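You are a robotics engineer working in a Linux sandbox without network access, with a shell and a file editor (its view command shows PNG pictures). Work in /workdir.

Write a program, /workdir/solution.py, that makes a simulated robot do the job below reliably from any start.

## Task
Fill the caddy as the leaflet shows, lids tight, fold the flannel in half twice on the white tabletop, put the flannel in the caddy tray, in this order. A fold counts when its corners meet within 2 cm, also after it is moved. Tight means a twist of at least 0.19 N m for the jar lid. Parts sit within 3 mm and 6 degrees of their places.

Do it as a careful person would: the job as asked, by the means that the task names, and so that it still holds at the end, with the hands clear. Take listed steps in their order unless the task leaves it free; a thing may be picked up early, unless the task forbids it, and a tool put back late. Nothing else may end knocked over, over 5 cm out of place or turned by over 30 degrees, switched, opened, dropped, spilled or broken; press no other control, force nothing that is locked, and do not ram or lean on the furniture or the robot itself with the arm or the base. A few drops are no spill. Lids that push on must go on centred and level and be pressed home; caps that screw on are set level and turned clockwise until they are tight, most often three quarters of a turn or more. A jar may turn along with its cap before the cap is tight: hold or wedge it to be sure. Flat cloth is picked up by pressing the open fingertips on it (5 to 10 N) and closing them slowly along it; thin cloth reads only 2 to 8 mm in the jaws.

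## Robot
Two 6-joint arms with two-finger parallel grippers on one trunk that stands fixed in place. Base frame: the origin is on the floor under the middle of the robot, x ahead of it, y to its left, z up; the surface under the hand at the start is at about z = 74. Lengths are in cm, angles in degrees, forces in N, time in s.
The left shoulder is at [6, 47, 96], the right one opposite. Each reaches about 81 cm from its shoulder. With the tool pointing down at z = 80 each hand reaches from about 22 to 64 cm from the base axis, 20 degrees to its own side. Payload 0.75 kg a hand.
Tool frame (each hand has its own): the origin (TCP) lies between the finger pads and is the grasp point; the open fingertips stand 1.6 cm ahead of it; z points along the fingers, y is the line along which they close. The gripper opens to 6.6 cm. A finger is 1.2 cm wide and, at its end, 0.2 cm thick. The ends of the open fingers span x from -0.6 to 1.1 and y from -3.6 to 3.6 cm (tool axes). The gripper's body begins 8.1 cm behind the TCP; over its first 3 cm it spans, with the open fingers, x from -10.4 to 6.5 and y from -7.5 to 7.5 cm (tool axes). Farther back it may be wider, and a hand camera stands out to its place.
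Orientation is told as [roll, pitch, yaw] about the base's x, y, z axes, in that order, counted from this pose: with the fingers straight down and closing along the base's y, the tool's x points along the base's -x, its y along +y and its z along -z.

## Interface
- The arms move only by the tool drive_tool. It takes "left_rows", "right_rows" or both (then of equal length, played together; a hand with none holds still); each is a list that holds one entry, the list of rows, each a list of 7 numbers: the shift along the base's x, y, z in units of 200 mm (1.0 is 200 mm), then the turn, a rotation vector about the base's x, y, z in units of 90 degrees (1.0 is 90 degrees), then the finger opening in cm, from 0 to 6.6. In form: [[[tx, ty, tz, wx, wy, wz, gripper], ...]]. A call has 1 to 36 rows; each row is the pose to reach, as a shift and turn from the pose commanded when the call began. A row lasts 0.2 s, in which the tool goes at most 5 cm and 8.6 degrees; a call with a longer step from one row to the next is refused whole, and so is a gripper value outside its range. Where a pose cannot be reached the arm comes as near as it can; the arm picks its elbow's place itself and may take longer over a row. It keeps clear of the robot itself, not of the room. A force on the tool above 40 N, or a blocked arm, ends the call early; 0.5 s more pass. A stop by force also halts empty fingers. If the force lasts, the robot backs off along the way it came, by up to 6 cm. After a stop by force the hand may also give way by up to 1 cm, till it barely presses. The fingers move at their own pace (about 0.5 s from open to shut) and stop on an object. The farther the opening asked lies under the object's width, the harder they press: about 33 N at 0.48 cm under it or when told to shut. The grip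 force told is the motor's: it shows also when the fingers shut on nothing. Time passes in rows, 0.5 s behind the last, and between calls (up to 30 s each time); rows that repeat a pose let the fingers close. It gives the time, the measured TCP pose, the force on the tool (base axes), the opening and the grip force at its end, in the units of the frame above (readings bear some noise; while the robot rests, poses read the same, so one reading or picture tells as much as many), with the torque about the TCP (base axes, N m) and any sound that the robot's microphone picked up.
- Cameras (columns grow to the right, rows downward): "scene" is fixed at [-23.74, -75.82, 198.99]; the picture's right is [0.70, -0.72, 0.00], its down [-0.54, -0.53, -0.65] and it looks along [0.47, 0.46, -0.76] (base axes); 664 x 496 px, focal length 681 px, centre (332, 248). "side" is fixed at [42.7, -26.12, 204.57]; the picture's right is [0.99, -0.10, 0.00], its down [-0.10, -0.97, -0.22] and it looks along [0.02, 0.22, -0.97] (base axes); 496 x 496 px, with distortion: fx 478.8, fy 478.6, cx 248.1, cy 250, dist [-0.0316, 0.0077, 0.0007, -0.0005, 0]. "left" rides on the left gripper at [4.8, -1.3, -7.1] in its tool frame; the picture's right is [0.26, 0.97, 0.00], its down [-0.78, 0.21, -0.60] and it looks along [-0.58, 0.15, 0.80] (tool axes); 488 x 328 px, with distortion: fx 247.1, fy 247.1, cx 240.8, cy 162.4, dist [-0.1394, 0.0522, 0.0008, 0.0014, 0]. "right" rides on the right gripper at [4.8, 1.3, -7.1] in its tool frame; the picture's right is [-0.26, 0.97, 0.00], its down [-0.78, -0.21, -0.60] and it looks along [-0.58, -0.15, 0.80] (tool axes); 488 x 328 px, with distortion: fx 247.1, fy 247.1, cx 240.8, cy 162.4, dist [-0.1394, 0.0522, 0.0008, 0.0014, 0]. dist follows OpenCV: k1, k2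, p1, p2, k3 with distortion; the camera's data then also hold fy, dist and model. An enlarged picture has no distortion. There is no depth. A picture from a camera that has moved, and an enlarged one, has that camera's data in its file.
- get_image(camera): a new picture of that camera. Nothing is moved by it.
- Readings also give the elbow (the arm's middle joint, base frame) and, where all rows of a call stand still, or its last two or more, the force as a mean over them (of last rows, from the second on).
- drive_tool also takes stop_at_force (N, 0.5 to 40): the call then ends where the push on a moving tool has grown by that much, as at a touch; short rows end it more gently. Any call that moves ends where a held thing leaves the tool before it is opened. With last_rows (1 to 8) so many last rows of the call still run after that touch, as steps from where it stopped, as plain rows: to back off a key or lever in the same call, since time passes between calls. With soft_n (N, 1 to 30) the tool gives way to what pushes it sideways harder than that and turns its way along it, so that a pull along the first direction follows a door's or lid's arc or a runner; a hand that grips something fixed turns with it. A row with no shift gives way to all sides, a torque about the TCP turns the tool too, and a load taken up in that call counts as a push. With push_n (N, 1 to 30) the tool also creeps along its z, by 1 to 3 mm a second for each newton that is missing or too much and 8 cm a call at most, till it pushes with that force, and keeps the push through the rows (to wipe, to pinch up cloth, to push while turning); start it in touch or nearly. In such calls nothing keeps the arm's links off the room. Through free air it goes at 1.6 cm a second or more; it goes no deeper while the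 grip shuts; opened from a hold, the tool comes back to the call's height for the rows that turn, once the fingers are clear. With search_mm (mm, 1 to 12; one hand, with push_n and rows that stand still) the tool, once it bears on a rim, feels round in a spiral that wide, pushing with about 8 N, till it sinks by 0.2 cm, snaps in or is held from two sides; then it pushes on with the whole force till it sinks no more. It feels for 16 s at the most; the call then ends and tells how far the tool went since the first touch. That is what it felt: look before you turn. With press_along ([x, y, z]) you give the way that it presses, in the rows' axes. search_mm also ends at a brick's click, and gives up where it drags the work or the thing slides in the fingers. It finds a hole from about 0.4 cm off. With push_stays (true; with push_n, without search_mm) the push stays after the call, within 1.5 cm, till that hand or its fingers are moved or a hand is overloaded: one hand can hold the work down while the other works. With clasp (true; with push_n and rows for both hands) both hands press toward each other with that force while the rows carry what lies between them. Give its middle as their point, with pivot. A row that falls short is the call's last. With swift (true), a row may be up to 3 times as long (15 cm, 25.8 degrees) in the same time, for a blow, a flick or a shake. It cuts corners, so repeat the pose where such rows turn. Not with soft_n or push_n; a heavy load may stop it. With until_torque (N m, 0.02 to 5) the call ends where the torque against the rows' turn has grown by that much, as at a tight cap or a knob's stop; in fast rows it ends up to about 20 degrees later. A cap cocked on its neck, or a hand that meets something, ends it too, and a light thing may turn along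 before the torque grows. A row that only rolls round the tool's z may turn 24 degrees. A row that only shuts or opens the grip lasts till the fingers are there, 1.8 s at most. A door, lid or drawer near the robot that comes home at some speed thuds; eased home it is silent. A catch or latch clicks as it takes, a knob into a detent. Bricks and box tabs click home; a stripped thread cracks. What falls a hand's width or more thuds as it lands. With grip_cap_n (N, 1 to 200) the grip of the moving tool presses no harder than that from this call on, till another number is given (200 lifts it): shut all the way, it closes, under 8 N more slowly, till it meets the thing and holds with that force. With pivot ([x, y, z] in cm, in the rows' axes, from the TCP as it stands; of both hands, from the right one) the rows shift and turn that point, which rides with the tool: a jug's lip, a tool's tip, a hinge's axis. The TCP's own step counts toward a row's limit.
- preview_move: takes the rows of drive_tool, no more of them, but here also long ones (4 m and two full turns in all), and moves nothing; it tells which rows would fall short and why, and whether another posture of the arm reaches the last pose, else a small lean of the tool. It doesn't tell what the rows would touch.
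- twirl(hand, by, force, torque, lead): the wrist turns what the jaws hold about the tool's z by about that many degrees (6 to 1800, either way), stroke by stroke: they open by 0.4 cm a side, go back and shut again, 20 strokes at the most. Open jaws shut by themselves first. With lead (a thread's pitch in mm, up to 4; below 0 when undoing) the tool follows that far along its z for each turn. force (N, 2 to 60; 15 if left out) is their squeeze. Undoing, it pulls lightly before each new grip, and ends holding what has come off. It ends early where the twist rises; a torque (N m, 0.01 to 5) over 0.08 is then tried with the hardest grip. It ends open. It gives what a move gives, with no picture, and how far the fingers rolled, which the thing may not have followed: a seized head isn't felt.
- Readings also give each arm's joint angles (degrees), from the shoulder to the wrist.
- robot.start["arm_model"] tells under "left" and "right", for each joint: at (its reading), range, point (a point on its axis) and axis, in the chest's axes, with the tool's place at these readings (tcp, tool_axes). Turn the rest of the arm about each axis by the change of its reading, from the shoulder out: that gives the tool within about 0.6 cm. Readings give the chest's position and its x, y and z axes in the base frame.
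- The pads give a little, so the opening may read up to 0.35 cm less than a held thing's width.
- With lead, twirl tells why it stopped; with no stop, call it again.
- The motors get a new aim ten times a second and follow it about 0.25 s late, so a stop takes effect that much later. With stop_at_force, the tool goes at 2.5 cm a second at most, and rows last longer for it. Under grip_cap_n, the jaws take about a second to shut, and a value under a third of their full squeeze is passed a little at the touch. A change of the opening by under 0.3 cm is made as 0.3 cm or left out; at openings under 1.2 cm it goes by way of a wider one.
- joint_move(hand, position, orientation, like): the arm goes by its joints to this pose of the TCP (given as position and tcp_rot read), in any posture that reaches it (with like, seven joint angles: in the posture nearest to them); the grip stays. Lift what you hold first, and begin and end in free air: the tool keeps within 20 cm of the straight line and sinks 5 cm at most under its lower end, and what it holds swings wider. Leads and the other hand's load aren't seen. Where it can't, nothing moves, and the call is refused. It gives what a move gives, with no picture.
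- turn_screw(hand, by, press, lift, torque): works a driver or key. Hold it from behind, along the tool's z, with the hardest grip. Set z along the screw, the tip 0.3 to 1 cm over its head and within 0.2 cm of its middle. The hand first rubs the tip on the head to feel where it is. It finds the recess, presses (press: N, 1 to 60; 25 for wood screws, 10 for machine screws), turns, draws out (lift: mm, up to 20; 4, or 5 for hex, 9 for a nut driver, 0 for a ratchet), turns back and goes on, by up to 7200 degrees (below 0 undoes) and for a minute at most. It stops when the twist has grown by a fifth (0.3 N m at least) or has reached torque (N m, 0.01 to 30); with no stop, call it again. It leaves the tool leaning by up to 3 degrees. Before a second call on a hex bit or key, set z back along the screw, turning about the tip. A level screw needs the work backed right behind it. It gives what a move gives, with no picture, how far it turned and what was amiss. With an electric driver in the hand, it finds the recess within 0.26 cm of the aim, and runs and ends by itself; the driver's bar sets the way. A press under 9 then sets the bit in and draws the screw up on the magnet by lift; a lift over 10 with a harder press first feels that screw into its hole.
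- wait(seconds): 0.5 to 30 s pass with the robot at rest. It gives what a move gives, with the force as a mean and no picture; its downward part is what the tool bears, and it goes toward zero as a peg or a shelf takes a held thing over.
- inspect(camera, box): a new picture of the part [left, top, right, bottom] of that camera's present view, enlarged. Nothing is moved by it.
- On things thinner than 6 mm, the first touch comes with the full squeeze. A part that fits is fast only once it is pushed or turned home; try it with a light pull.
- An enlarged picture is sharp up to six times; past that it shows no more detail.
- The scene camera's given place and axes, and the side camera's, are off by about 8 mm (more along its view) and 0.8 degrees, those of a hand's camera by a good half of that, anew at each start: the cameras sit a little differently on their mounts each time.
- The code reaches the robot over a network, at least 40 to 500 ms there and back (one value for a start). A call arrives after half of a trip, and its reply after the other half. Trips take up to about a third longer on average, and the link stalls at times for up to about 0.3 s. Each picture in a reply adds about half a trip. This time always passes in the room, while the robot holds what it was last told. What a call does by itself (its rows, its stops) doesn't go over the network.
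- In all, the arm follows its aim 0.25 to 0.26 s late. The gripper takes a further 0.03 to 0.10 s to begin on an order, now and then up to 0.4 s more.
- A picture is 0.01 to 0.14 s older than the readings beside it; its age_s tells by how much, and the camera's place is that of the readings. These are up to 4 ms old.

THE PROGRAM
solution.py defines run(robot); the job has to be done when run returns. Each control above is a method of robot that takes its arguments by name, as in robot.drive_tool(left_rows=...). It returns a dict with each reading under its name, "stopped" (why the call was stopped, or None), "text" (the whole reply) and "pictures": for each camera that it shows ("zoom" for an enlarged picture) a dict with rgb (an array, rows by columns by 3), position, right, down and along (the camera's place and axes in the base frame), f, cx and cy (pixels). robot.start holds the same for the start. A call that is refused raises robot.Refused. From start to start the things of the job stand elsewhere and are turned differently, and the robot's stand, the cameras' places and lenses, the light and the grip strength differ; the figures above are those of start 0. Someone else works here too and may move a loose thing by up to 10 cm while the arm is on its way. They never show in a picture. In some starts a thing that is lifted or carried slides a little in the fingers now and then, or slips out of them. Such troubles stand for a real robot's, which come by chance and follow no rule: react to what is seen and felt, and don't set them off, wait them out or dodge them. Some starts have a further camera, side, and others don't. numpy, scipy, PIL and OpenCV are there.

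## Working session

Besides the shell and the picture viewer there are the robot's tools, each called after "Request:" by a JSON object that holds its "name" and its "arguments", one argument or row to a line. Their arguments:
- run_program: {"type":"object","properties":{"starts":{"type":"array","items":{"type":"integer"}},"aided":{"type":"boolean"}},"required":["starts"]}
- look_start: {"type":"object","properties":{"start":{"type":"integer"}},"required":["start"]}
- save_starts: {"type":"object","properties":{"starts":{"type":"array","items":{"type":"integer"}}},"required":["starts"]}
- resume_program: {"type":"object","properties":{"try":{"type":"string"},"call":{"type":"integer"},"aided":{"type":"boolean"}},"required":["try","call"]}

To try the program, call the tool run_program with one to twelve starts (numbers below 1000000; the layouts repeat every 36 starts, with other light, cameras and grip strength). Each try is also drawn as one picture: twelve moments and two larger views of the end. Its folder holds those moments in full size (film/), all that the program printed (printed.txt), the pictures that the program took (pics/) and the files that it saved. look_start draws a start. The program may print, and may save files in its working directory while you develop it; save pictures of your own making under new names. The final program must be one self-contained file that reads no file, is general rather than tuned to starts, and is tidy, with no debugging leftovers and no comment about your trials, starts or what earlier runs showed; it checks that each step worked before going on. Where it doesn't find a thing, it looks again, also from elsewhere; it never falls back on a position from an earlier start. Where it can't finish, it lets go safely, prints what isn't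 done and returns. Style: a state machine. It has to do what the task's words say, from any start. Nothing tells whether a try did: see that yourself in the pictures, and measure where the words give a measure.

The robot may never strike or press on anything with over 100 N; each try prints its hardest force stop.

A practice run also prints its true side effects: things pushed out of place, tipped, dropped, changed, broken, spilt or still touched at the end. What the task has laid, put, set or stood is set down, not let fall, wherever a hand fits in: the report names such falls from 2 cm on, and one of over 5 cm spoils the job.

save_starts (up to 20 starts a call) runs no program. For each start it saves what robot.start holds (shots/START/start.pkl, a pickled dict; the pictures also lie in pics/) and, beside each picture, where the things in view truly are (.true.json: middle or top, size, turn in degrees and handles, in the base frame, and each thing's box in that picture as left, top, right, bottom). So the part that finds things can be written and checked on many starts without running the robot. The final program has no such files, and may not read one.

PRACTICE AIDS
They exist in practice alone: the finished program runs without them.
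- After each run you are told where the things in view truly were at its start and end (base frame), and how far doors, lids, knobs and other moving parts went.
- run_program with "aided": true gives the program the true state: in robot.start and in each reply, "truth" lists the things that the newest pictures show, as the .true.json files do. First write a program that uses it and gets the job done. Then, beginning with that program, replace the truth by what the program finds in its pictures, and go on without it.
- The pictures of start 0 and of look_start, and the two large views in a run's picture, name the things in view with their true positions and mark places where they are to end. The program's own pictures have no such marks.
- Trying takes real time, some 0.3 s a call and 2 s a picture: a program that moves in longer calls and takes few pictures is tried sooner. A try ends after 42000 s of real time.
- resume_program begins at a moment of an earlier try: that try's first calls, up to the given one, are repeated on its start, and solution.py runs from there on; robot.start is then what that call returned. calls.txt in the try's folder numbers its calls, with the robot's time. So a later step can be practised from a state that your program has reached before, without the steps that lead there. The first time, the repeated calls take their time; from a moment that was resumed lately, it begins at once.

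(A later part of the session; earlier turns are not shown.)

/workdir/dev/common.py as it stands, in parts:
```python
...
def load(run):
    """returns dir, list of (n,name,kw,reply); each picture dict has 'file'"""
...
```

```bash
cd /workdir && cat src/30_view.py src/35_caddy.py
```

```text
# ---------------------------------------------------------------- pictures

# Ranges of log(red/green), log(blue/green) and brightness, with the tabletop as white.
ANY = (-9.0, 9.0)
MATERIALS = {
    "walnut": ((0.14, 0.65), (-0.60, -0.04), (0.08, 0.58)),
    "light": ((-0.15, 0.17), (-0.35, 0.15), (0.26, 9.0)),
    "white": ((-0.12, 0.12), (-0.12, 0.14), (0.50, 9.0)),
    "grey": ((-0.14, 0.14), (-0.16, 0.16), (0.18, 0.95)),
    "black": ((-0.30, 0.25), (-0.30, 0.35), (-9.0, 0.27)),
    "teal": ((-9.0, -0.40), (-0.22, 0.30), ANY),
    "blue": ((-9.0, -0.18), (0.38, 9.0), ANY),
    "red": ((0.70, 9.0), (-0.45, 0.35), ANY),
    "yellow": ((-0.05, 0.55), (-9.0, -0.80), (0.25, 9.0)),
    "beech": ((0.10, 0.40), (-0.78, -0.24), (0.42, 9.0)),
    "purple": ((0.14, 0.80), (0.22, 1.10), ANY),
}


def given_pose(picture):
    u, _, v = np.linalg.svd(np.stack([picture["right"], picture["down"], picture["along"]], 1))
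    return frame(u @ v, picture["position"])


def sample(image, uv):
    """Bilinear lookup at pixel coordinates of any shape; zero outside the picture."""
    flat = np.asarray(uv, np.float32).reshape(-1, 2)
    grid = np.resize(flat, (len(flat) // 1024 + 1, 1024, 2)) if len(flat) else np.zeros((1, 1, 2), np.float32)
    values = cv2.remap(image, grid[..., 0], grid[..., 1], cv2.INTER_LINEAR)
    return values.reshape(-1, *image.shape[2:])[:len(flat)].reshape(uv.shape[:-1] + image.shape[2:])


def white_of(rgb):
    """The colour of the tabletop: the common colour among the bright, unclipped pixels."""
    pixels = cv2.GaussianBlur(rgb.astype(np.float32), (0, 0), 1.5)[::3, ::3].reshape(-1, 3)
    pixels = pixels[(pixels.max(1) < 245) & (pixels.min(1) > 10)]
    pixels = pixels[pixels.min(1) >= np.percentile(pixels.min(1), 88)]
    blueness = pixels[:, 2] / pixels[:, 0]
    return np.median((pixels / pixels[:, 1:2])[blueness >= np.percentile(blueness, 40)], axis=0)


class View:
    """A white-balanced picture with its camera's lens and pose."""

    def __init__(self, picture, pose, white):
        self.pose = pose
        self.focal = np.array([picture["f"], picture.get("fy", picture["f"])])
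        self.centre = np.array([picture["cx"], picture["cy"]]) - 0.5
        self.dist = np.array(picture.get("dist", np.zeros(5)), float)
        image = cv2.GaussianBlur(picture["rgb"].astype(np.float32), (0, 0), 0.7) / white.astype(np.float32)
        self.image = image / max(float(np.percentile(image[..., 1], 92)), 100.0)
        self.size = np.array(image.shape[1::-1])
        logs = np.log(cv2.GaussianBlur(self.image, (0, 0), 0.7) + 0.03)
        self.features = (logs[..., 0] - logs[..., 1], logs[..., 2] - logs[..., 1], self.image[..., 1])
        self.clear = np.ones(image.shape[:2], np.float32)
        self.maps = {}

    @property
    def eye(self):
        return self.pose[:3, 3]

    def material(self, name):
        """For each pixel, how well (0 to 1) its colour fits the material."""
        if name not in self.maps:
            fit = np.ones_like(self.clear)
            for feature, (low, high) in zip(self.features, MATERIALS[name]):
                fit *= np.clip(np.minimum(feature - low, high - feature) / 0.08 + 0.5, 0, 1)
            self.maps[name] = fit
        return self.maps[name]

    def image_of(self, local):
        """Pixel coordinates of points given in the camera's own frame."""
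        flat = local[..., :2] / np.maximum(local[..., 2:], 0.3)
        if self.dist.any():
            k1, k2, p1, p2, _ = self.dist
            x, y = flat[..., 0], flat[..., 1]
            r2 = x * x + y * y
            radial = 1 + r2 * (k1 + r2 * k2)
            flat = np.stack([x * radial + 2 * p1 * x * y + p2 * (r2 + 2 * x * x),
                             y * radial + p1 * (r2 + 2 * y * y) + 2 * p2 * x * y], -1)
        return flat * self.focal + self.centre

    def project(self, points):
        return self.image_of(carry(inverse(self.pose), points))

    def rays(self, uv):
        """Unit directions, in the base frame, through pixels."""
        flat = ((np.asarray(uv, float) - self.centre) / self.focal).reshape(-1, 1, 2)
        if self.dist.any() and len(flat):
            flat = cv2.undistortPoints(flat, np.eye(3), self.dist)
        flat = flat.reshape(*np.shape(uv)[:-1], 2)
        return unit(np.concatenate([flat, np.ones_like(flat[..., :1])], -1) @ self.pose[:3, :3].T)

    def on_level(self, uv, z):
        rays = self.rays(uv)
        return self.eye + rays * ((z - self.eye[2]) / np.minimum(rays[..., 2:], -1e-3))

    def hide(self, points, margin=2):
        """Rule out the pixels covered by the convex hull of the points."""
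        local = carry(inverse(self.pose), points)
        local = local[local[:, 2] > 0.5]
        if len(local) > 2:
            pairs = local[:, None, None] + np.linspace(0, 1, 6)[:, None] * (local[None, :, None] - local[:, None, None])
            uv = np.clip(self.image_of(pairs.reshape(-1, 3)), -3000, 3000)
            hull = cv2.convexHull(np.round(uv).astype(np.int32))
            cv2.fillConvexPoly(self.clear, hull, 0)
            cv2.polylines(self.clear, [hull], True, 0, 2 * margin)


# Points on a model's edges, the way each edge runs and faces, and the materials on its two sides.
Edges = namedtuple("Edges", "points along outward inner outer")
Matches = namedtuple("Matches", "view points targets normals expected")


def edge_pixels(view, pose, edges):
    """Where the edges lie in the picture, and their normals there."""
    uv, ahead, aside = (view.project(carry(pose, edges.points + step))
                        for step in (0, 0.02 * edges.along, 0.02 * edges.outward))
    normals = unit(ahead - uv)[:, ::-1] * [1, -1]
    return uv, normals * np.sign(((aside - uv) * normals).sum(1, keepdims=True))


def side_fit(view, names, others, uv):
    """How well the pixels fit each edge's material; for a background, how badly the other side's."""
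    fit = np.ones(uv.shape[:-1], np.float32)
    for name, other in set(zip(names, others)):
        rows = (names == name) & (others == other)
        if name:
            fit[rows] = sample(view.material(name), uv[rows])
        elif other not in ("white", "grey"):
            fit[rows] = 1 - sample(view.material(other), uv[rows])
    return fit * sample(view.clear, uv)


def match_edges(view, pose, edges, reach):
    """Search across each edge, up to reach pixels, for the change between its two materials."""
    uv, normals = edge_pixels(view, pose, edges)
    offsets = np.arange(-reach - 3, reach + 3.1, 0.5)
    line = uv[:, None] + offsets[:, None] * normals[:, None]
    colours = sample(view.image, line)
    change = length(colours[:, 8:-4] - colours[:, 4:-8])
    fit = (side_fit(view, edges.inner, edges.outer, line[:, :-12])
           * side_fit(view, edges.outer, edges.inner, line[:, 12:]))
    offsets = offsets[6:-6]
    peaks = np.zeros(change.shape, bool)
    peaks[:, 1:-1] = (change[:, 1:-1] >= change[:, :-2]) & (change[:, 1:-1] > change[:, 2:])
    strength = change * fit * peaks
    score = (np.minimum(strength, 0.15) + 0.1 * strength) * np.exp(-0.5 * (offsets / reach) ** 2)
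    rows, best = np.arange(len(uv)), np.clip(score.argmax(1), 1, len(offsets) - 2)
    a, b, c = (change[rows, best + k] for k in (-1, 0, 1))
    found = offsets[best] + 0.5 * np.clip(0.5 * (a - c) / np.minimum(a - 2 * b + c, -1e-6), -1, 1)
    visible = sample(view.clear, line[:, len(line[0]) // 2 + np.array([-6, 6])]).min(1) > 0.9
    good = (strength[rows, best] > 0.035) & visible
    return Matches(view, edges.points[good], (uv + found[:, None] * normals)[good], normals[good],
                   int(visible.sum()))


def misses(matches, pose):
    """Distances, in pixels, from the model's edges to those found."""
    return ((matches.view.project(carry(pose, matches.points)) - matches.targets) * matches.normals).sum(1)


def best_shift(view, pose, edges, reach):
    """The shift in pixels, up to reach, at which the edges fit the picture best."""
    uv, normals = edge_pixels(view, pose, edges)
    steps = np.linspace(-reach, reach, 31)
    shifts = np.stack(np.meshgrid(steps, steps), -1).reshape(-1, 2)
    gap = max(3.0, reach / 10)
    inner = side_fit(view, edges.inner, edges.outer, (uv - gap * normals)[:, None] + shifts)
    outer = side_fit(view, edges.outer, edges.inner, (uv + gap * normals)[:, None] + shifts)
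    return shifts[(inner * outer).sum(0).argmax()]


Fit = namedtuple("Fit", "pose values spread information support count")


def fit_model(views, edges_of, pose_of, spread, reaches=(8, 5, 3, 2), values=None):
    """Fit a model's edges to pictures.

    pose_of(values) is the model's pose; each value is zero give or take its
    spread. support is the share of the edges in sight that were found in place.
    """
    spread = np.asarray(spread, float)
    values = np.zeros(len(spread)) if values is None else np.array(values, float)
    for reach in reaches:
        pose = pose_of(values)
        found = [match_edges(view, pose, edges_of(view, pose), reach) for view in views]
        width = max(0.6, reach / 4)
        for _ in range(4):
            miss, *moved = (np.concatenate([misses(m, pose_of(values + step)) for m in found])
                            for step in np.vstack([0 * spread, 1e-3 * np.eye(len(spread))]))
            slopes = (np.array(moved) - miss).T / 1e-3
            weights = 1 / (1 + (miss / width) ** 2) / (1.0 + width) ** 2
            information = slopes.T @ (slopes * weights[:, None])
            total = information + np.diag(spread ** -2.0)
            values = values - np.linalg.solve(total, slopes.T @ (weights * miss) + values / spread ** 2)
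    count = int((np.abs(miss) < 1.2).sum())
    return Fit(pose_of(values), values, np.sqrt(np.diag(np.linalg.inv(total))), information,
               count / max(1, sum(m.expected for m in found)), count)
# ---------------------------------------------------------------- the caddy

# In the caddy's own frame: origin under its middle, y from the holes toward the tray.
CADDY_HALF = np.array([10.2, 14.8])
CADDY_TOP = 2.96
CADDY_FLOOR = 0.95
TRAY_MIDDLE = np.array([0.0, 4.6])
TRAY_HALF = 9.39
HOLES = {"jar": (-6.4, -10.0, 2.65), "bottle": (0.8, -12.0, 1.65),
         "loupe": (7.4, -12.0, 1.54), "brush": (4.0, -7.0, 0.84)}


def circle(count):
    angles = np.linspace(0, 2 * math.pi, count, endpoint=False)
    return np.stack([np.cos(angles), np.sin(angles)], 1)


def rectangle(half, count):
    """Points along a rectangle's sides, with their outward normals."""
    normals = np.repeat(circle(4).round(), count, axis=0)
    slide = np.tile(np.linspace(-0.93, 0.93, count), 4)[:, None]
    return (normals + slide * normals[:, ::-1]) * half, normals


def with_height(flat, z):
    return np.concatenate([flat, np.broadcast_to(np.asarray(z, float)[..., None], flat.shape[:-1] + (1,))], -1)


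def caddy_edges(view, pose):
    """The edges between wood and tabletop or felt that this camera can see."""
    eye = carry(inverse(pose), view.eye)
    rim, normals = rectangle(CADDY_HALF, 28)
    turned_away = ((eye[:2] - rim) * normals).sum(1) < 0
    pieces = [(with_height(rim, CADDY_TOP)[turned_away], normals[turned_away])]
    rim, normals = rectangle(TRAY_HALF, 28)
    hollows = [(TRAY_MIDDLE, rim, -normals, lambda d: np.abs(d).max(1) < TRAY_HALF - 0.15)]
    for x, y, radius in HOLES.values():
        ring = circle(round(18 * radius))
        hollows.append((np.array([x, y]), ring * radius, -ring, lambda d, r=radius: length(d) < r - 0.15))
    for middle, rim, normals, inside in hollows:
        for z, other in ((CADDY_TOP, CADDY_FLOOR), (CADDY_FLOOR, CADDY_TOP)):
            through = eye[:2] + (middle + rim - eye[:2]) * (other - eye[2]) / (z - eye[2])
            seen = inside(through - middle)
            pieces.append((with_height(middle + rim, z)[seen], normals[seen]))
    points, normals = (np.vstack(column) for column in zip(*pieces))
    outward = with_height(normals, 0.0)
    return Edges(points, np.cross(UP, outward), outward,
                 np.full(len(points), "walnut"), np.full(len(points), "light"))


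def table_pose(x, y, yaw):
    """Pose of a thing that stands on the table; yaw in degrees."""
    return frame(rot_z(math.radians(yaw)), (x, y, TABLE_Z))


def table_values(pose):
    return np.array([pose[0, 3], pose[1, 3], math.degrees(heading(pose[:3, 0]))])


def table_grid(step, low=(12.0, -60.0), high=(80.0, 70.0)):
    """Points on the tabletop's plane; rows go with y and columns with x."""
    xs, ys = (np.arange(a, b, step) for a, b in zip(low, high))
    return with_height(np.stack(np.meshgrid(xs, ys), -1), TABLE_Z)


def search_caddy(view):
    """The likeliest pose of the caddy in a picture of the table, and a score up to 1."""
    step = 0.6
    grid = table_grid(step)
    uv = view.project(grid + 2.5 * UP)
    wood, light = (sample(view.material(name) * view.clear, uv) for name in ("walnut", "light"))
    cells = np.arange(-35, 36) * step
    around = np.stack(np.meshgrid(cells, cells), -1)
    found = []
    for yaw in range(0, 360, 4):
        local = around @ rot_z(math.radians(yaw))[:2, :2]
        outside = (np.abs(local) - CADDY_HALF).max(-1)
        off_tray = np.abs(local - TRAY_MIDDLE).max(-1) - TRAY_HALF
        solid = (outside < 0) & (off_tray > -0.2)
        for x, y, radius in HOLES.values():
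            solid &= length(local - (x, y)) > radius
        on_deck = local[..., 1] < TRAY_MIDDLE[1] - TRAY_HALF
        score = 1.0
        for colour, zone in ((wood, solid & on_deck), (wood, solid & ~on_deck), (light, off_tray < -1.2),
                             (light, (outside > 1.0) & (outside < 3.0))):
            score = score * cv2.filter2D(colour, -1, (zone / zone.sum()).astype(np.float32),
                                         borderType=cv2.BORDER_CONSTANT).clip(0.02, 1)
        row, column = np.unravel_index(score.argmax(), score.shape)
        found.append((float(score[row, column]), table_pose(*grid[row, column, :2], yaw)))
    return max(found, key=lambda entry: entry[0])


def sight_caddy(view, pose, doubt):
    """The caddy's full pose as this picture shows it, given a guess off by up to doubt degrees."""
    reaches = (3, 2)
    if doubt > 0.5:
        shift = best_shift(view, pose, caddy_edges(view, pose), view.focal[0] * math.radians(doubt))
        aimed = np.degrees(shift / view.focal)
        pose = view.pose @ nudge([0, 0, 0, -aimed[1], aimed[0], 0]) @ inverse(view.pose) @ pose
        reaches = (14, 10, 7, 4, 3, 2, 2)
    return fit_model([view], caddy_edges, lambda v: pose @ nudge(v), [2, 2, 2, 4, 4, 6], reaches)
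```

```bash
cd /workdir && cat src/40_eyes.py dev/harness.py dev/calib0.py
```

```text
# ---------------------------------------------------------------- cameras and calibration

def finger_points(width):
    """Corners of the two fingers, in the tool frame."""
    sections = ((1.6, 0.62, 0.25), (-5.0, 2.3, 2.9))
    return [np.array([(x, side * (width / 2 + y), z) for z, half, thick in sections
                      for x in (-half, half) for y in (0, thick)]) for side in (-1, 1)]


Sighting = namedtuple("Sighting", "camera q relative weight stand")


class Eyes:
    """Takes pictures, and keeps arms, cameras and caddy in one common frame."""

    ARM_SPREAD = np.array([1.2, 0.5, 0.5, 2.5, 2.5, 2.5, 0.35, 0.35, 0.4, 0.35, 0.35, 0.35])

    def __init__(self, rig):
        self.rig = rig
        pictures = rig.robot.start["pictures"]
        self.arms = {arm.side: arm for arm in rig.arms}
        self.lenses = {name: View(picture, given_pose(picture), np.ones(3)) for name, picture in pictures.items()}
        self.white = {name: white_of(picture["rgb"]) for name, picture in pictures.items()}
        self.fixed = {name: given_pose(pictures[name]) for name in pictures if name not in self.arms}
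        self.errors = np.zeros(24)
        self.sightings = []
        self.stands = []

    @property
    def caddy(self):
        return table_pose(*self.stands[-1])

    def camera_pose(self, camera):
        arm = self.arms.get(camera)
        return arm.pose @ arm.mount if arm else self.fixed[camera]

    def look(self, camera, at=None, radius=0.0):
        """A new picture; given a point and a radius, enlarged to show that ball."""
        box = None if at is None else self.box(camera, at, radius)
        if box:
            picture = self.rig.robot.inspect(camera=camera, box=box)["pictures"]["zoom"]
        else:
            picture = self.rig.robot.get_image(camera=camera)["pictures"][camera]
        arm = self.arms.get(camera)
        if arm:
            arm.q = arm.kin.backward(given_pose(picture) @ inverse(arm.given_mount))
        view = View(picture, self.camera_pose(camera), self.white[camera])
        if arm:
            for finger in finger_points(arm.width):
                view.hide(carry(arm.pose, finger))
        return view

    def box(self, camera, at, radius):
        lens = self.lenses[camera]
        local = carry(inverse(self.camera_pose(camera)), at)
        half = max(lens.focal[0] * radius / max(local[2], 1.0), lens.size[1] / 12)
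        if half > 0.45 * lens.size[1]:
            return None
        middle = np.clip(lens.image_of(local), half, lens.size - half)
        return [int(v) for v in (*(middle - half), *(middle + half))]

    def note(self, arm, view, fit):
        """Keep what a hand's picture of the caddy tells about the arm."""
        noise = np.linalg.inv(fit.information + 1e-2 * np.eye(6)) + np.diag([0.02] * 3 + [0.04] * 3) ** 2
        self.sightings.append(Sighting(arm.side, arm.q.copy(), inverse(view.pose) @ fit.pose,
                                       np.linalg.cholesky(np.linalg.inv(noise)).T, len(self.stands) - 1))

    def residuals(self, values, sightings):
        result = []
        for seen in sightings:
            arm = self.arms[seen.camera]
            errors = values[:12] if arm is self.rig.left else values[12:24]
            camera = arm.kin.forward(seen.q + np.radians(errors[:6])) @ arm.given_mount @ nudge(errors[6:])
            off = inverse(camera @ seen.relative) @ table_pose(*values[24 + 3 * seen.stand:][:3])
            result.append(seen.weight @ np.append(off[:3, 3], np.degrees(cv2.Rodrigues(off[:3, :3])[0])))
        return np.array(result)

    def adjust(self):
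        """Fit joint zeros, camera mounts and the caddy's stands to all sightings."""
        first = np.concatenate([self.errors, *self.stands])
        middle = np.where(np.arange(len(first)) < 24, 0.0, first)
        spread = np.concatenate([self.ARM_SPREAD, self.ARM_SPREAD, [3.0, 3.0, 6.0] * len(self.stands)])

        def cost(values):
            off = self.residuals(values, self.sightings)
            off = off / (1 + (length(off)[:, None] / 4) ** 2) ** 0.25
            return np.append(off, (values - middle) / spread)

        values = least_squares(cost, first, x_scale=spread, max_nfev=12).x
        self.errors, self.stands = values[:24], list(values[24:].reshape(-1, 3))
        for arm, errors in zip(self.rig.arms, self.errors.reshape(2, 12)):
            arm.zero, arm.mount = np.radians(errors[:6]), arm.given_mount @ nudge(errors[6:])
        return length(self.residuals(values, self.sightings))


def aim_camera(arm, rotation, target, distance):
    """The hand's pose at which its camera sees the target ahead of the fingertips."""
    sight = rotation @ arm.mount[:3, :3] @ unit(np.array([0.0, -0.25, 1.0]))
    return frame(rotation, target - distance * sight - rotation @ arm.mount[:3, 3])


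def calibration_poses(arm, caddy, count):
    """Poses that show the caddy to the hand's camera and differ as much as can be."""
    target, poses = carry(caddy, [0.0, -3.0, 2.0]), []
    outward = arm.bearing(target)
    near = arm.side == "right"
    for yaw in np.radians(np.arange(-100, 101, 20)) + outward:
        for lean in np.radians([0, 15, 30] if near else [0, 15, 30, 45]):
            for way in np.radians([-120, -60, 0, 60, 120] if lean else [0]) + outward:
                for distance in (22, 28, 36) if near else (30, 40, 50, 60):
                    pose = aim_camera(arm, hand_rotation(yaw, lean, way), target, distance)
                    x, y, z = pose[:3, 3] - TABLE_Z * UP
                    q = arm.joints_for(pose)
                    if (arm.reaches(pose, 40) and 15 < z < 32 and 20 < x < 44 + 0.3 * z and abs(q[3]) < 0.8
                            and abs(q[5]) < 2.2 and pose[2, 0] > -0.2):
                        poses.append((q * [0.5, 1, 1, 2, 2, 1], pose))
    joints = np.array([q for q, _ in poses])
    chosen = [int(length(joints - joints.mean(0)).argmin())]
    while len(chosen) < count:
        chosen.append(int(length(joints[:, None] - joints[chosen]).min(1).argmax()))
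    return [poses[k][1] for k in chosen[:1] + sorted(chosen[1:], key=lambda k: joints[k, 5])]
# ---- development harness (never part of the final program) ----
import pickle as _pk, time as _tm, os as _os
class Logged:
    def __init__(self, robot):
        self._r = robot; self.start = robot.start; self.Refused = robot.Refused
        self.n = 0; self.truth = {}
        self._f = open('log.pkl', 'wb')
        self._put('start', {}, robot.start)
    def _put(self, name, kw, r):
        d = {k: v for k, v in r.items() if k != 'pictures'}
        d['pictures'] = {c: {k: v for k, v in p.items() if k != 'rgb'} for c, p in r.get('pictures', {}).items()}
        for t in r.get('truth') or []: self.truth[t['name']] = t
        _pk.dump((self.n, name, kw, d), self._f); self._f.flush()
    def __getattr__(self, name):
        fn = getattr(self._r, name)
        def call(**kw):
            self.n += 1
            try: r = fn(**kw)
            except self.Refused as e:
                self._put(name, kw, {'refused': str(e)}); raise
            self._put(name, kw, r)
            return r
        return call
_dbg = open('debug.txt', 'w')
def dbg(*a):
    with np.printoptions(precision=2, suppress=True, linewidth=200):
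        print(*[round(float(x), 2) if isinstance(x, (float, np.floating)) else x for x in a], file=_dbg, flush=True)
def park(rig,arm):
    p=(24,-76,102) if arm.side=='right' else (32,42,104); p=np.array(p,float)
    rig.move(arm,frame(hand_rotation(arm.bearing(p)),p),pace=4.5)
def calibrate(rig,eyes,sides=('left','right')):
    park(rig,rig.right)
    sc,pose=search_caddy(eyes.look('scene')); dbg('caddy',sc,table_values(pose)); eyes.stands.append(table_values(pose))
    for arm in rig.arms:
        if arm.side not in sides: continue
        for k,pose in enumerate(calibration_poses(arm,eyes.caddy,8)):
            rig.move(arm,pose,pace=4.5); v=eyes.look(arm.side,carry(eyes.caddy,[0,0,2]),21+(5 if k<2 else 0))
            fit=sight_caddy(v,eyes.caddy,9 if k<2 else 5)
            if fit.support>.5 and fit.count>60: eyes.note(arm,v,fit); r=eyes.adjust()
            dbg(arm.side,k,arm.place,fit.support,fit.count,r.max(),eyes.stands[-1])
        if arm is rig.left: park(rig,arm)
    dbg(r); dbg(eyes.errors.reshape(2,12))
def cached_calibration(robot,rig,eyes):
    key='/workdir/cache/'+'_'.join(str(v) for v in robot.start['left_position']+robot.start['right_position'])
    if _os.path.exists(key):
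        eyes.errors,eyes.stands,eyes.sightings=_pk.load(open(key,'rb')); eyes.sightings=[Sighting(*s) for s in eyes.sightings]
        for arm,errors in zip(rig.arms,eyes.errors.reshape(2,12)): arm.zero,arm.mount=np.radians(errors[:6]),arm.given_mount@nudge(errors[6:])
    else:
        calibrate(rig,eyes); _pk.dump((eyes.errors,eyes.stands,[tuple(s) for s in eyes.sightings]),open(key,'wb'))
def counter():
    f='/workdir/cache/count'; import fcntl
    with open(f,'a+') as h:
        fcntl.flock(h,fcntl.LOCK_EX); h.seek(0); n=len(h.read()); h.write('x')
    return n
```

```bash
cd /workdir && cat dev/cl0.py dev/exp11.py
```

```text
def edge_at(view,p,inward):
    s=np.arange(-4,4,.05); P=at_height(p,74.1)+s[:,None]*inward
    m=sample(view.material('purple'),view.project(P))>.5
    return P[np.argmax(m)]
def tip_pose(R,p):
    low=max((R@np.array([x,0,1.6]))[2]*-1 for x in (-.6,.6))
    o=np.array(p,float)-R@np.array([0,0,1.6]); o[2]=p[2]+low
    return frame(R,o)
COMPL=np.radians([0.14,0.14,0.11,0.42,0.40,0.4])
def pressed(arm,q,force):
    return q+COMPL*arm.kin.torques(q,-force*UP,carry(arm.pose_at(q),[0,0,1.6]))
def save(name,view,scale=1):
    cv2.imwrite(name+'.jpg',(np.clip(view.image,0,1.1)**.8/1.08*255).astype(np.uint8)[:,:,::-1])
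def corners_true(robot,eyes):
    T=robot.truth; c=T['caddy']; M=eyes.caddy@inverse(table_pose(*c['centre'][:2],c['yaw']))
    return carry(M,T['flannel']['own_corners'])
def both(rig,goals,pace=3.5,grip=None):
    rig.follow({a:a.route(g if isinstance(g,list) else [g],pace) for a,g in goals.items()},None if grip is None else {a:grip for a in goals})
def press_on(rig,paths,F):
    cmd={a:[pressed(a,c,F) for c in a.commands(p)] for a,p in paths.items()}
    s=rig.play(cmd)
    if s: dbg('STOP',s)
def pinch(rig,spec,w,F=7):
    both(rig,{a:[tip_pose(R,g+5*UP),tip_pose(R,g+1.5*UP)] for a,(R,g) in spec.items()},grip=w)
    both(rig,{a:tip_pose(R,g+.3*UP) for a,(R,g) in spec.items()},pace=1)
    press_on(rig,{a:a.line(tip_pose(R,g),1.0) for a,(R,g) in spec.items()},F)
    dbg('pressed',*[a.place-tip_pose(*spec[a])[:3,3] for a in spec],*[a.force for a in spec])
    s=rig.play({a:[a.q+a.lag]*9 for a in spec},{a:np.linspace(w,0,7)[1:] for a in spec}); dbg('width',s,*[a.width for a in spec])
def arc(a,b,h,n):
    t=np.linspace(0,1,n+1)[1:]; s=(1-np.cos(np.pi*t))/2
    return a+(b-a)*s[:,None]+h*(1-np.abs(2*s-1)**1.5)[:,None]*UP
def shot(robot,eyes,name,at,r=22):
    save(name+'_a',eyes.look('scene',at,r)); C=corners_true(robot,eyes); dbg(name,C.ravel(),robot.truth['flannel'].get('lies_open')); return C
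def away(rig):
    both(rig,{a:[shifted(a.pose,8*UP),frame(hand_rotation(a.bearing(p)),p)] for a,p in ((rig.left,np.array([32,38,100.])),(rig.right,np.array([24,-76,102.])))})
def drag(robot,rig,eyes,x=23.9,y=1.0):
    L,Rr=rig.left,rig.right; eyes.look('scene'); C=corners_true(robot,eyes)
    lean=math.radians(10); RS={L:hand_rotation(-math.pi/2,lean),Rr:hand_rotation(math.pi/2,lean)}
    along=unit(at_height(C[0]-C[1],0)); inward=np.cross(along,UP); W=28.8
    a={L:at_height(C[0]+3*inward-2.5*along,74.2),Rr:at_height(C[1]+3*inward+2.5*along,74.2)}
    b={L:np.array([x+3,y+W/2-2.5,74.2]),Rr:np.array([x+3,y+2.5-W/2,74.2])}
    both(rig,{k:[tip_pose(RS[k],a[k]+12*UP),tip_pose(RS[k],a[k]+1*UP)] for k in a},grip=2.0)
    press_on(rig,{k:k.line(tip_pose(RS[k],a[k]),1.0) for k in a},5)
    press_on(rig,{k:[k.joints_for(tip_pose(RS[k],p)) for p in np.linspace(a[k],b[k],14)] for k in a},5)
    both(rig,{k:tip_pose(RS[k],b[k]+3*UP) for k in a},1.5)
    eyes.look('scene'); return corners_true(robot,eyes)
def pinch2(rig,spec,w,F=7,out=.7,still=1.0):
    """spec: arm -> (R, edge point, outward)"""
    g={a:at_height(e+(out-w/2)*o,74.15) for a,(R,e,o) in spec.items()}; RS={a:spec[a][0] for a in spec}
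    both(rig,{a:[tip_pose(RS[a],g[a]+6*UP),tip_pose(RS[a],g[a]+1.8*UP)] for a in spec},grip=w)
    both(rig,{a:tip_pose(RS[a],g[a]+.5*UP) for a in spec},pace=1)
    press_on(rig,{a:a.line(tip_pose(RS[a],g[a]),1.0) for a in spec},F)
    n=8; end={a:g[a]-still*w/2*spec[a][2] for a in spec}
    cmd={a:[pressed(a,c,F) for c in a.commands([a.joints_for(tip_pose(RS[a],p)) for p in np.linspace(g[a],end[a],n+1)[1:]])] for a in spec}
    s=rig.play({a:c+c[-1:]*2 for a,c in cmd.items()},{a:np.linspace(w,0,n+1)[1:] for a in spec})
    if s: press_on(rig,{a:a.line(tip_pose(RS[a],end[a]),1.0,least=4) for a in spec},F)
    dbg('width',(s or '')[:40],*[a.width for a in spec],*[carry(a.pose,[0,0,1.6])-end[a] for a in spec])
    return end
def peek(robot,eyes,name,at,r=15):
    save(name,eyes.look('side' if 'side' in eyes.fixed else 'scene',at,r)); eyes.look('scene'); C=corners_true(robot,eyes); dbg(name,C.ravel(),robot.truth['flannel'].get('lies_open')); return C
def spread(C): return max(length(a-b) for a in C for b in C)
def pinch3(rig,spec,w,F=7,z=74.15,n=8):
    """spec: arm -> (R, centre point)"""
    g={a:at_height(spec[a][1],z) for a in spec}; RS={a:spec[a][0] for a in spec}
    both(rig,{a:[tip_pose(RS[a],g[a]+6*UP),tip_pose(RS[a],g[a]+2.2*UP)] for a in spec},grip=w)
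    both(rig,{a:tip_pose(RS[a],g[a]+.7*UP) for a in spec},pace=1)
    press_on(rig,{a:a.line(tip_pose(RS[a],g[a]),1.0) for a in spec},F); z0=[a.place-tip_pose(RS[a],g[a])[:3,3] for a in spec]
    s=rig.play({a:[a.q+a.lag]*(n+3) for a in spec},{a:np.linspace(w,0,n+1)[1:] for a in spec})
    if s: press_on(rig,{a:a.line(tip_pose(RS[a],g[a]),1.0,least=4) for a in spec},F)
    dbg('width',(s or '')[:40],*[a.width for a in spec],*z0,*[a.place-tip_pose(RS[a],g[a])[:3,3] for a in spec])
    return g
def lay_path(end,d,hang,run,h,n=22):
    """tips' path that ends at end (+h) after running along d"""
    u=np.linspace(0,1,n)[:,None]
    return end-run*d*(1-u)+UP*(h+(hang-h)*np.sqrt(np.clip(1-u**2,0,1))*.5+(hang-h)*(1-u)*.5)
def tips(rig,RS,P): rig.follow({k:[k.joints_for(tip_pose(RS[k],p)) for p in P[k]] for k in P})
VAR=[dict(side=s,w=w,w2=w2,F=F) for s in (4,5.5) for w,w2,F in ((4.2,5,7),(5,6.4,7),(4.2,6.4,11))]
def run(robot):
    robot=Logged(robot); T=robot.truth; n=counter(); V=VAR[n%len(VAR)]
    rig=Rig(robot); eyes=Eyes(rig); cached_calibration(robot,rig,eyes); dbg('VAR',n,V)
    L,Rr=rig.left,rig.right; mid=np.array([36,0,76.]); X,Y=np.eye(3)[:2]
    C=drag(robot,rig,eyes,27); lean=math.radians(14)
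    along=unit(at_height(C[3]+C[0]-C[2]-C[1],0)); sd=V['side']
    RS={L:hand_rotation(heading(-along),lean),Rr:hand_rotation(heading(along),lean)}
    e={L:(C[3]+C[0])/2-sd*along,Rr:(C[2]+C[1])/2+sd*along}; half=length(e[L]-e[Rr])/2
    both(rig,{k:[shifted(k.pose,6*UP),tip_pose(RS[k],e[k]+8*UP)] for k in e})
    a=pinch3(rig,{k:(RS[k],e[k]) for k in e},V['w']); peek(robot,eyes,'f2',mid)
    both(rig,{k:tip_pose(RS[k],a[k]+16*UP) for k in e},1.5); C=peek(robot,eyes,'f3',mid); save('g3',eyes.look('scene',mid+5*X+5*UP,17))
    RS={L:hand_rotation(-math.pi/2,lean),Rr:hand_rotation(math.pi/2,lean)}
    P={k:lay_path(np.array([29,2+s*half,74.15]),-X,14,15,.7) for k,s in ((L,1),(Rr,-1))}
    both(rig,{k:tip_pose(RS[k],P[k][0]+UP) for k in e},1.5); tips(rig,RS,P); peek(robot,eyes,'f4',mid)
    rig.play({k:[k.q+k.lag]*4 for k in a},{k:[1,2,3,4] for k in a})
    both(rig,{k:shifted(k.pose,4*UP-X) for k in a},1.5); away(rig)
    C=peek(robot,eyes,'f5',mid); save('g5',eyes.look('scene',mid,15)); dbg('GAP1',C[3]-C[0],C[2]-C[1])
    across=unit(at_height(C[0]+C[3]-C[1]-C[2],0)); fw=np.cross(across,UP)
    R=hand_rotation(heading(fw)); e=C.mean(0)-7*fw
    rig.move(L,tip_pose(R,e+10*UP)); a=pinch3(rig,{L:(R,e)},V['w2'],V['F'],74.3)[L]; peek(robot,eyes,'f6',mid)
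    rig.move(L,tip_pose(R,a+16*UP),pace=1.5); peek(robot,eyes,'f7',mid); save('g7',eyes.look('scene',a+8*UP,13))
    P=lay_path(np.array([32,-2,74.3]),-Y,14,15,.9); R=hand_rotation(0)
    rig.move(L,tip_pose(R,P[0]+UP),pace=1.5); tips(rig,{L:R},{L:P}); peek(robot,eyes,'f8',mid); dbg(L.width)
    rig.set_grip(L,4.5,4); rig.move(L,shifted(L.pose,4*UP-Y),pace=1.5); away(rig); mid=np.array([32,3,75.])
    C=peek(robot,eyes,'f9',mid,11); save('g9',eyes.look('scene',mid,11)); dbg('GAP2',(C-C[1]).ravel(),spread(C))
```

```bash
cd /workdir && ls -d runs/018_* && cat dev/common.py dev/mont.py && python3 - <<'E'
import sys; sys.path.insert(0,'dev')
from common import *
import json,glob
f=sorted(glob.glob('shots/0/**/*.true.json',recursive=True))[0]
d=json.load(open(f))
for t in (d if isinstance(d,list) else d.get('things',d)):
    if 'flannel' in str(t)[:60]: print(t)
E
ls runs/018_start33; cat runs/018_start33/debug.txt | tail -20
```

```text
runs/018_start105
runs/018_start141
runs/018_start177
runs/018_start213
runs/018_start33
runs/018_start69
import json,glob,pickle,numpy as np,cv2
def truth(s):
    T={}
    for f in glob.glob(f'/workdir/shots/{s}/pics/*.true.json'):
        for t in json.load(open(f))['things']: T[t['name']]=t
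    return T
def start(s): return pickle.load(open(f'/workdir/shots/{s}/start.pkl','rb'))

import os
def load(run):
    """returns dir, list of (n,name,kw,reply); each picture dict has 'file'"""
    d=sorted(glob.glob(f'/workdir/runs/{run}'))[0] if not str(run).startswith('/') else run
    L=[]
    with open(d+'/log.pkl','rb') as f:
        while True:
            try: L.append(pickle.load(f))
            except (EOFError,pickle.UnpicklingError): break
    files=sorted(glob.glob(d+'/pics/*.png'),key=lambda f:int(os.path.basename(f).split('_')[0]))
    by={}
    for f in files: by.setdefault(os.path.basename(f)[:-4].split('_')[1],[]).append(f)
    for e in L:
        for c,p in e[3].get('pictures',{}).items():
            if by.get(c): p['file']=by[c].pop(0)
    return d,L
def picture(e,cam=None):
    r=e[3]; cam=cam or list(r['pictures'])[0]
    p=dict(r['pictures'][cam]); p['rgb']=cv2.imread(p['file'])[:,:,::-1].copy()
    return p
def truths(L):
    T={}
    for e in L:
        for t in e[3].get('truth') or []: T[t['name']]=t
    return T
import sys,cv2,numpy as np
def mont(files,out,cols=3,scale=1.0,labels=None):
    ims=[]
    for i,f in enumerate(files):
        im=cv2.imread(f) if isinstance(f,str) else f.copy()
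        if im is None: continue
        if scale!=1: im=cv2.resize(im,None,fx=scale,fy=scale,interpolation=cv2.INTER_AREA if scale<1 else cv2.INTER_CUBIC)
        lab=labels[i] if labels else (f[-28:] if isinstance(f,str) else str(i))
        cv2.putText(im,lab,(4,14),0,0.45,(0,255,255),1)
        ims.append(im)
    h=max(i.shape[0] for i in ims); w=max(i.shape[1] for i in ims)
    rows=(len(ims)+cols-1)//cols
    M=np.zeros((rows*h,cols*w,3),np.uint8)
    for k,im in enumerate(ims):
        M[k//cols*h:k//cols*h+im.shape[0],k%cols*w:k%cols*w+im.shape[1]]=im
    cv2.imwrite(out,M)
if __name__=='__main__':
    mont(sys.argv[4:],sys.argv[1],int(sys.argv[2]),float(sys.argv[3]))
{'name': 'flannel', 'centre': [48.2, 4.5, 74.2], 'corners': [[64.5, -8.3, 74.1], [61.6, 20.2, 74.1], [31.9, 17.2, 74.1], [34.9, -11.2, 74.3]], 'top_z': 75.8, 'own_corners': [[31.9, 17.2, 74.1], [34.9, -11.2, 74.3], [64.5, -8.3, 74.1], [61.6, 20.2, 74.1]], 'lies_open': 0.96, 'box': [19, -10, 214, 176]}
calls.txt
debug.txt
f2.jpg
f3.jpg
f4.jpg
f5.jpg
f6.jpg
f7.jpg
f8.jpg
f9.jpg
film
film.png
g3.jpg
g5.jpg
g7.jpg
g9.jpg
log.pkl
pics
printed.txt
solution.py
VAR 5 {'side': 5.5, 'w': 4.2, 'w2': 6.4, 'F': 11}
width  0.2 0.2 [-0.1   0.01  0.02] [-0.15 -0.12 -0.13] [0.13 0.02 0.03] [ 0.04 -0.11 -0.11]
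f2 [ 29.58  16.49  74.1   29.08 -13.11  74.3   55.28 -13.49  74.1   55.68  16.41  74.1 ] 0.9
f3 [ 41.98  16.5   76.6   41.38 -12.89  76.5   42.78 -13.    76.4   42.28  16.2   76.3 ] 0.07
f4 [ 41.08  16.91  74.1   41.28 -12.69  74.1   41.98 -12.9   74.3   42.48  16.9   74.1 ] 0.48
f5 [ 41.08  16.91  74.1   41.28 -12.69  74.1   42.08 -12.9   74.3   42.48  16.9   74.1 ] 0.51
GAP1 [ 1.4  -0.01  0.  ] [ 0.8  -0.21  0.2 ]
width stopped in row 6 (left hand): the held t 0.36 [-0.09  0.19 -0.22] [0.02 0.03 0.1 ]
f6 [ 41.46  14.21  74.1   41.49 -11.89  74.1   42.29 -11.3   74.2   42.96  14.1   74.1 ] 0.43
f7 [40.28  2.21 78.6  40.09  2.52 75.8  40.57 -0.39 77.1  41.38  2.01 78.6 ] 0.09
f8 [38.24 10.13 74.4  37.45 12.63 74.3  39.53  9.72 74.1  39.44 10.02 74.4 ] 0.25
0.36
f9 [38.24 10.13 74.4  37.45 12.63 74.4  39.43  9.72 74.1  39.34 10.02 74.4 ] 0.27
GAP2 [ 0.78 -2.51  0.    0.    0.    0.    1.98 -2.91 -0.3   1.88 -2.61  0.  ] 3.54
```

```bash
cd /workdir && python3 dev/mont.py view/a.png 4 0.75 runs/018_start33/{f6,f7,g7,f9}.jpg runs/018_start69/{f6,f7,g7,f9}.jpg runs/018_start105/{f6,f7,g7,f9}.jpg; for s in 33 69 105 141 177 213; do grep -E "VAR|GAP|^width" runs/018_start$s/debug.txt | cut -c1-110; done
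```

```text
VAR 5 {'side': 5.5, 'w': 4.2, 'w2': 6.4, 'F': 11}
width  0.2 0.2 [-0.1   0.01  0.02] [-0.15 -0.12 -0.13] [0.13 0.02 0.03] [ 0.04 -0.11 -0.11]
GAP1 [ 1.4  -0.01  0.  ] [ 0.8  -0.21  0.2 ]
width stopped in row 6 (left hand): the held t 0.36 [-0.09  0.19 -0.22] [0.02 0.03 0.1 ]
GAP2 [ 0.78 -2.51  0.    0.    0.    0.    1.98 -2.91 -0.3   1.88 -2.61  0.  ] 3.54
VAR 4 {'side': 5.5, 'w': 5, 'w2': 6.4, 'F': 7}
width  0.23 0.21 [-0.08  0.   -0.04] [-0.02 -0.01 -0.14] [ 0.07  0.01 -0.04] [ 0.19  0.03 -0.15]
GAP1 [ 3.79 -0.73  0.  ] [ 1.39 -0.91  0.  ]
width  0.87 [-0.15  0.   -0.26] [-0.07 -0.05 -0.26]
GAP2 [ 4.81 13.76  0.    0.    0.    0.    6.27  9.25  0.    9.65  6.73  0.  ] 14.58
VAR 0 {'side': 4, 'w': 4.2, 'w2': 5, 'F': 7}
width  0.2 0.22 [-0.12  0.03  0.  ] [-0.12 -0.01 -0.08] [ 0.   -0.08  0.  ] [ 0.21  0.07 -0.08]
GAP1 [ 0.5 -0.   0.2] [0.5 0.1 0.1]
width  0.48 [ 0.01  0.05 -0.24] [ 0.11 -0.03 -0.23]
GAP2 [-1.17  3.71  0.    0.    0.    0.    2.39 -0.72  0.   -0.77  3.71  0.1 ] 5.69
VAR 3 {'side': 5.5, 'w': 4.2, 'w2': 5, 'F': 7}
width  0.22 0.22 [-0.1   0.04  0.  ] [ 0.14  0.08 -0.09] [ 0.14 -0.06  0.01] [-0.02  0.25 -0.1 ]
GAP1 [ 2.29 -0.92  0.  ] [ 1.49 -0.91  0.  ]
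width  0.92 [-0.08  0.19 -0.21] [-0.07  0.15 -0.22]
GAP2 [ 4.45 17.46  0.    0.    0.    0.    7.3  11.04  0.1   7.09 10.54  2.  ] 18.02
VAR 1 {'side': 4, 'w': 5, 'w2': 6.4, 'F': 7}
width  0.21 0.21 [-0.04 -0.07 -0.1 ] [-0.1   0.05 -0.15] [ 0.12 -0.02 -0.13] [-0.01  0.09 -0.16]
GAP1 [0.8  0.19 0.1 ] [1.3  0.09 0.  ]
width  0.86 [-0.02  0.2  -0.34] [ 0.09 -0.03 -0.34]
GAP2 [ 2.77 19.18  0.    0.    0.    0.    3.53 15.37  0.6   4.73 14.86  1.7 ] 19.38
VAR 2 {'side': 4, 'w': 4.2, 'w2': 6.4, 'F': 11}
width  0.19 0.19 [-0.06 -0.    0.14] [-0.18 -0.02 -0.1 ] [ 0.11 -0.18  0.15] [ 0.08  0.11 -0.12]
GAP1 [ 0.5 -0.   0.2] [0.4 0.1 0.2]
width stopped in row 6 (left hand): the held t 0.7 [-0.    0.28 -0.09] [0.09 0.   0.17]
GAP2 [ 0.18 -2.4   0.    0.    0.    0.   -0.22 -2.4  -0.4   0.08 -2.2   0.1 ] 2.44
```

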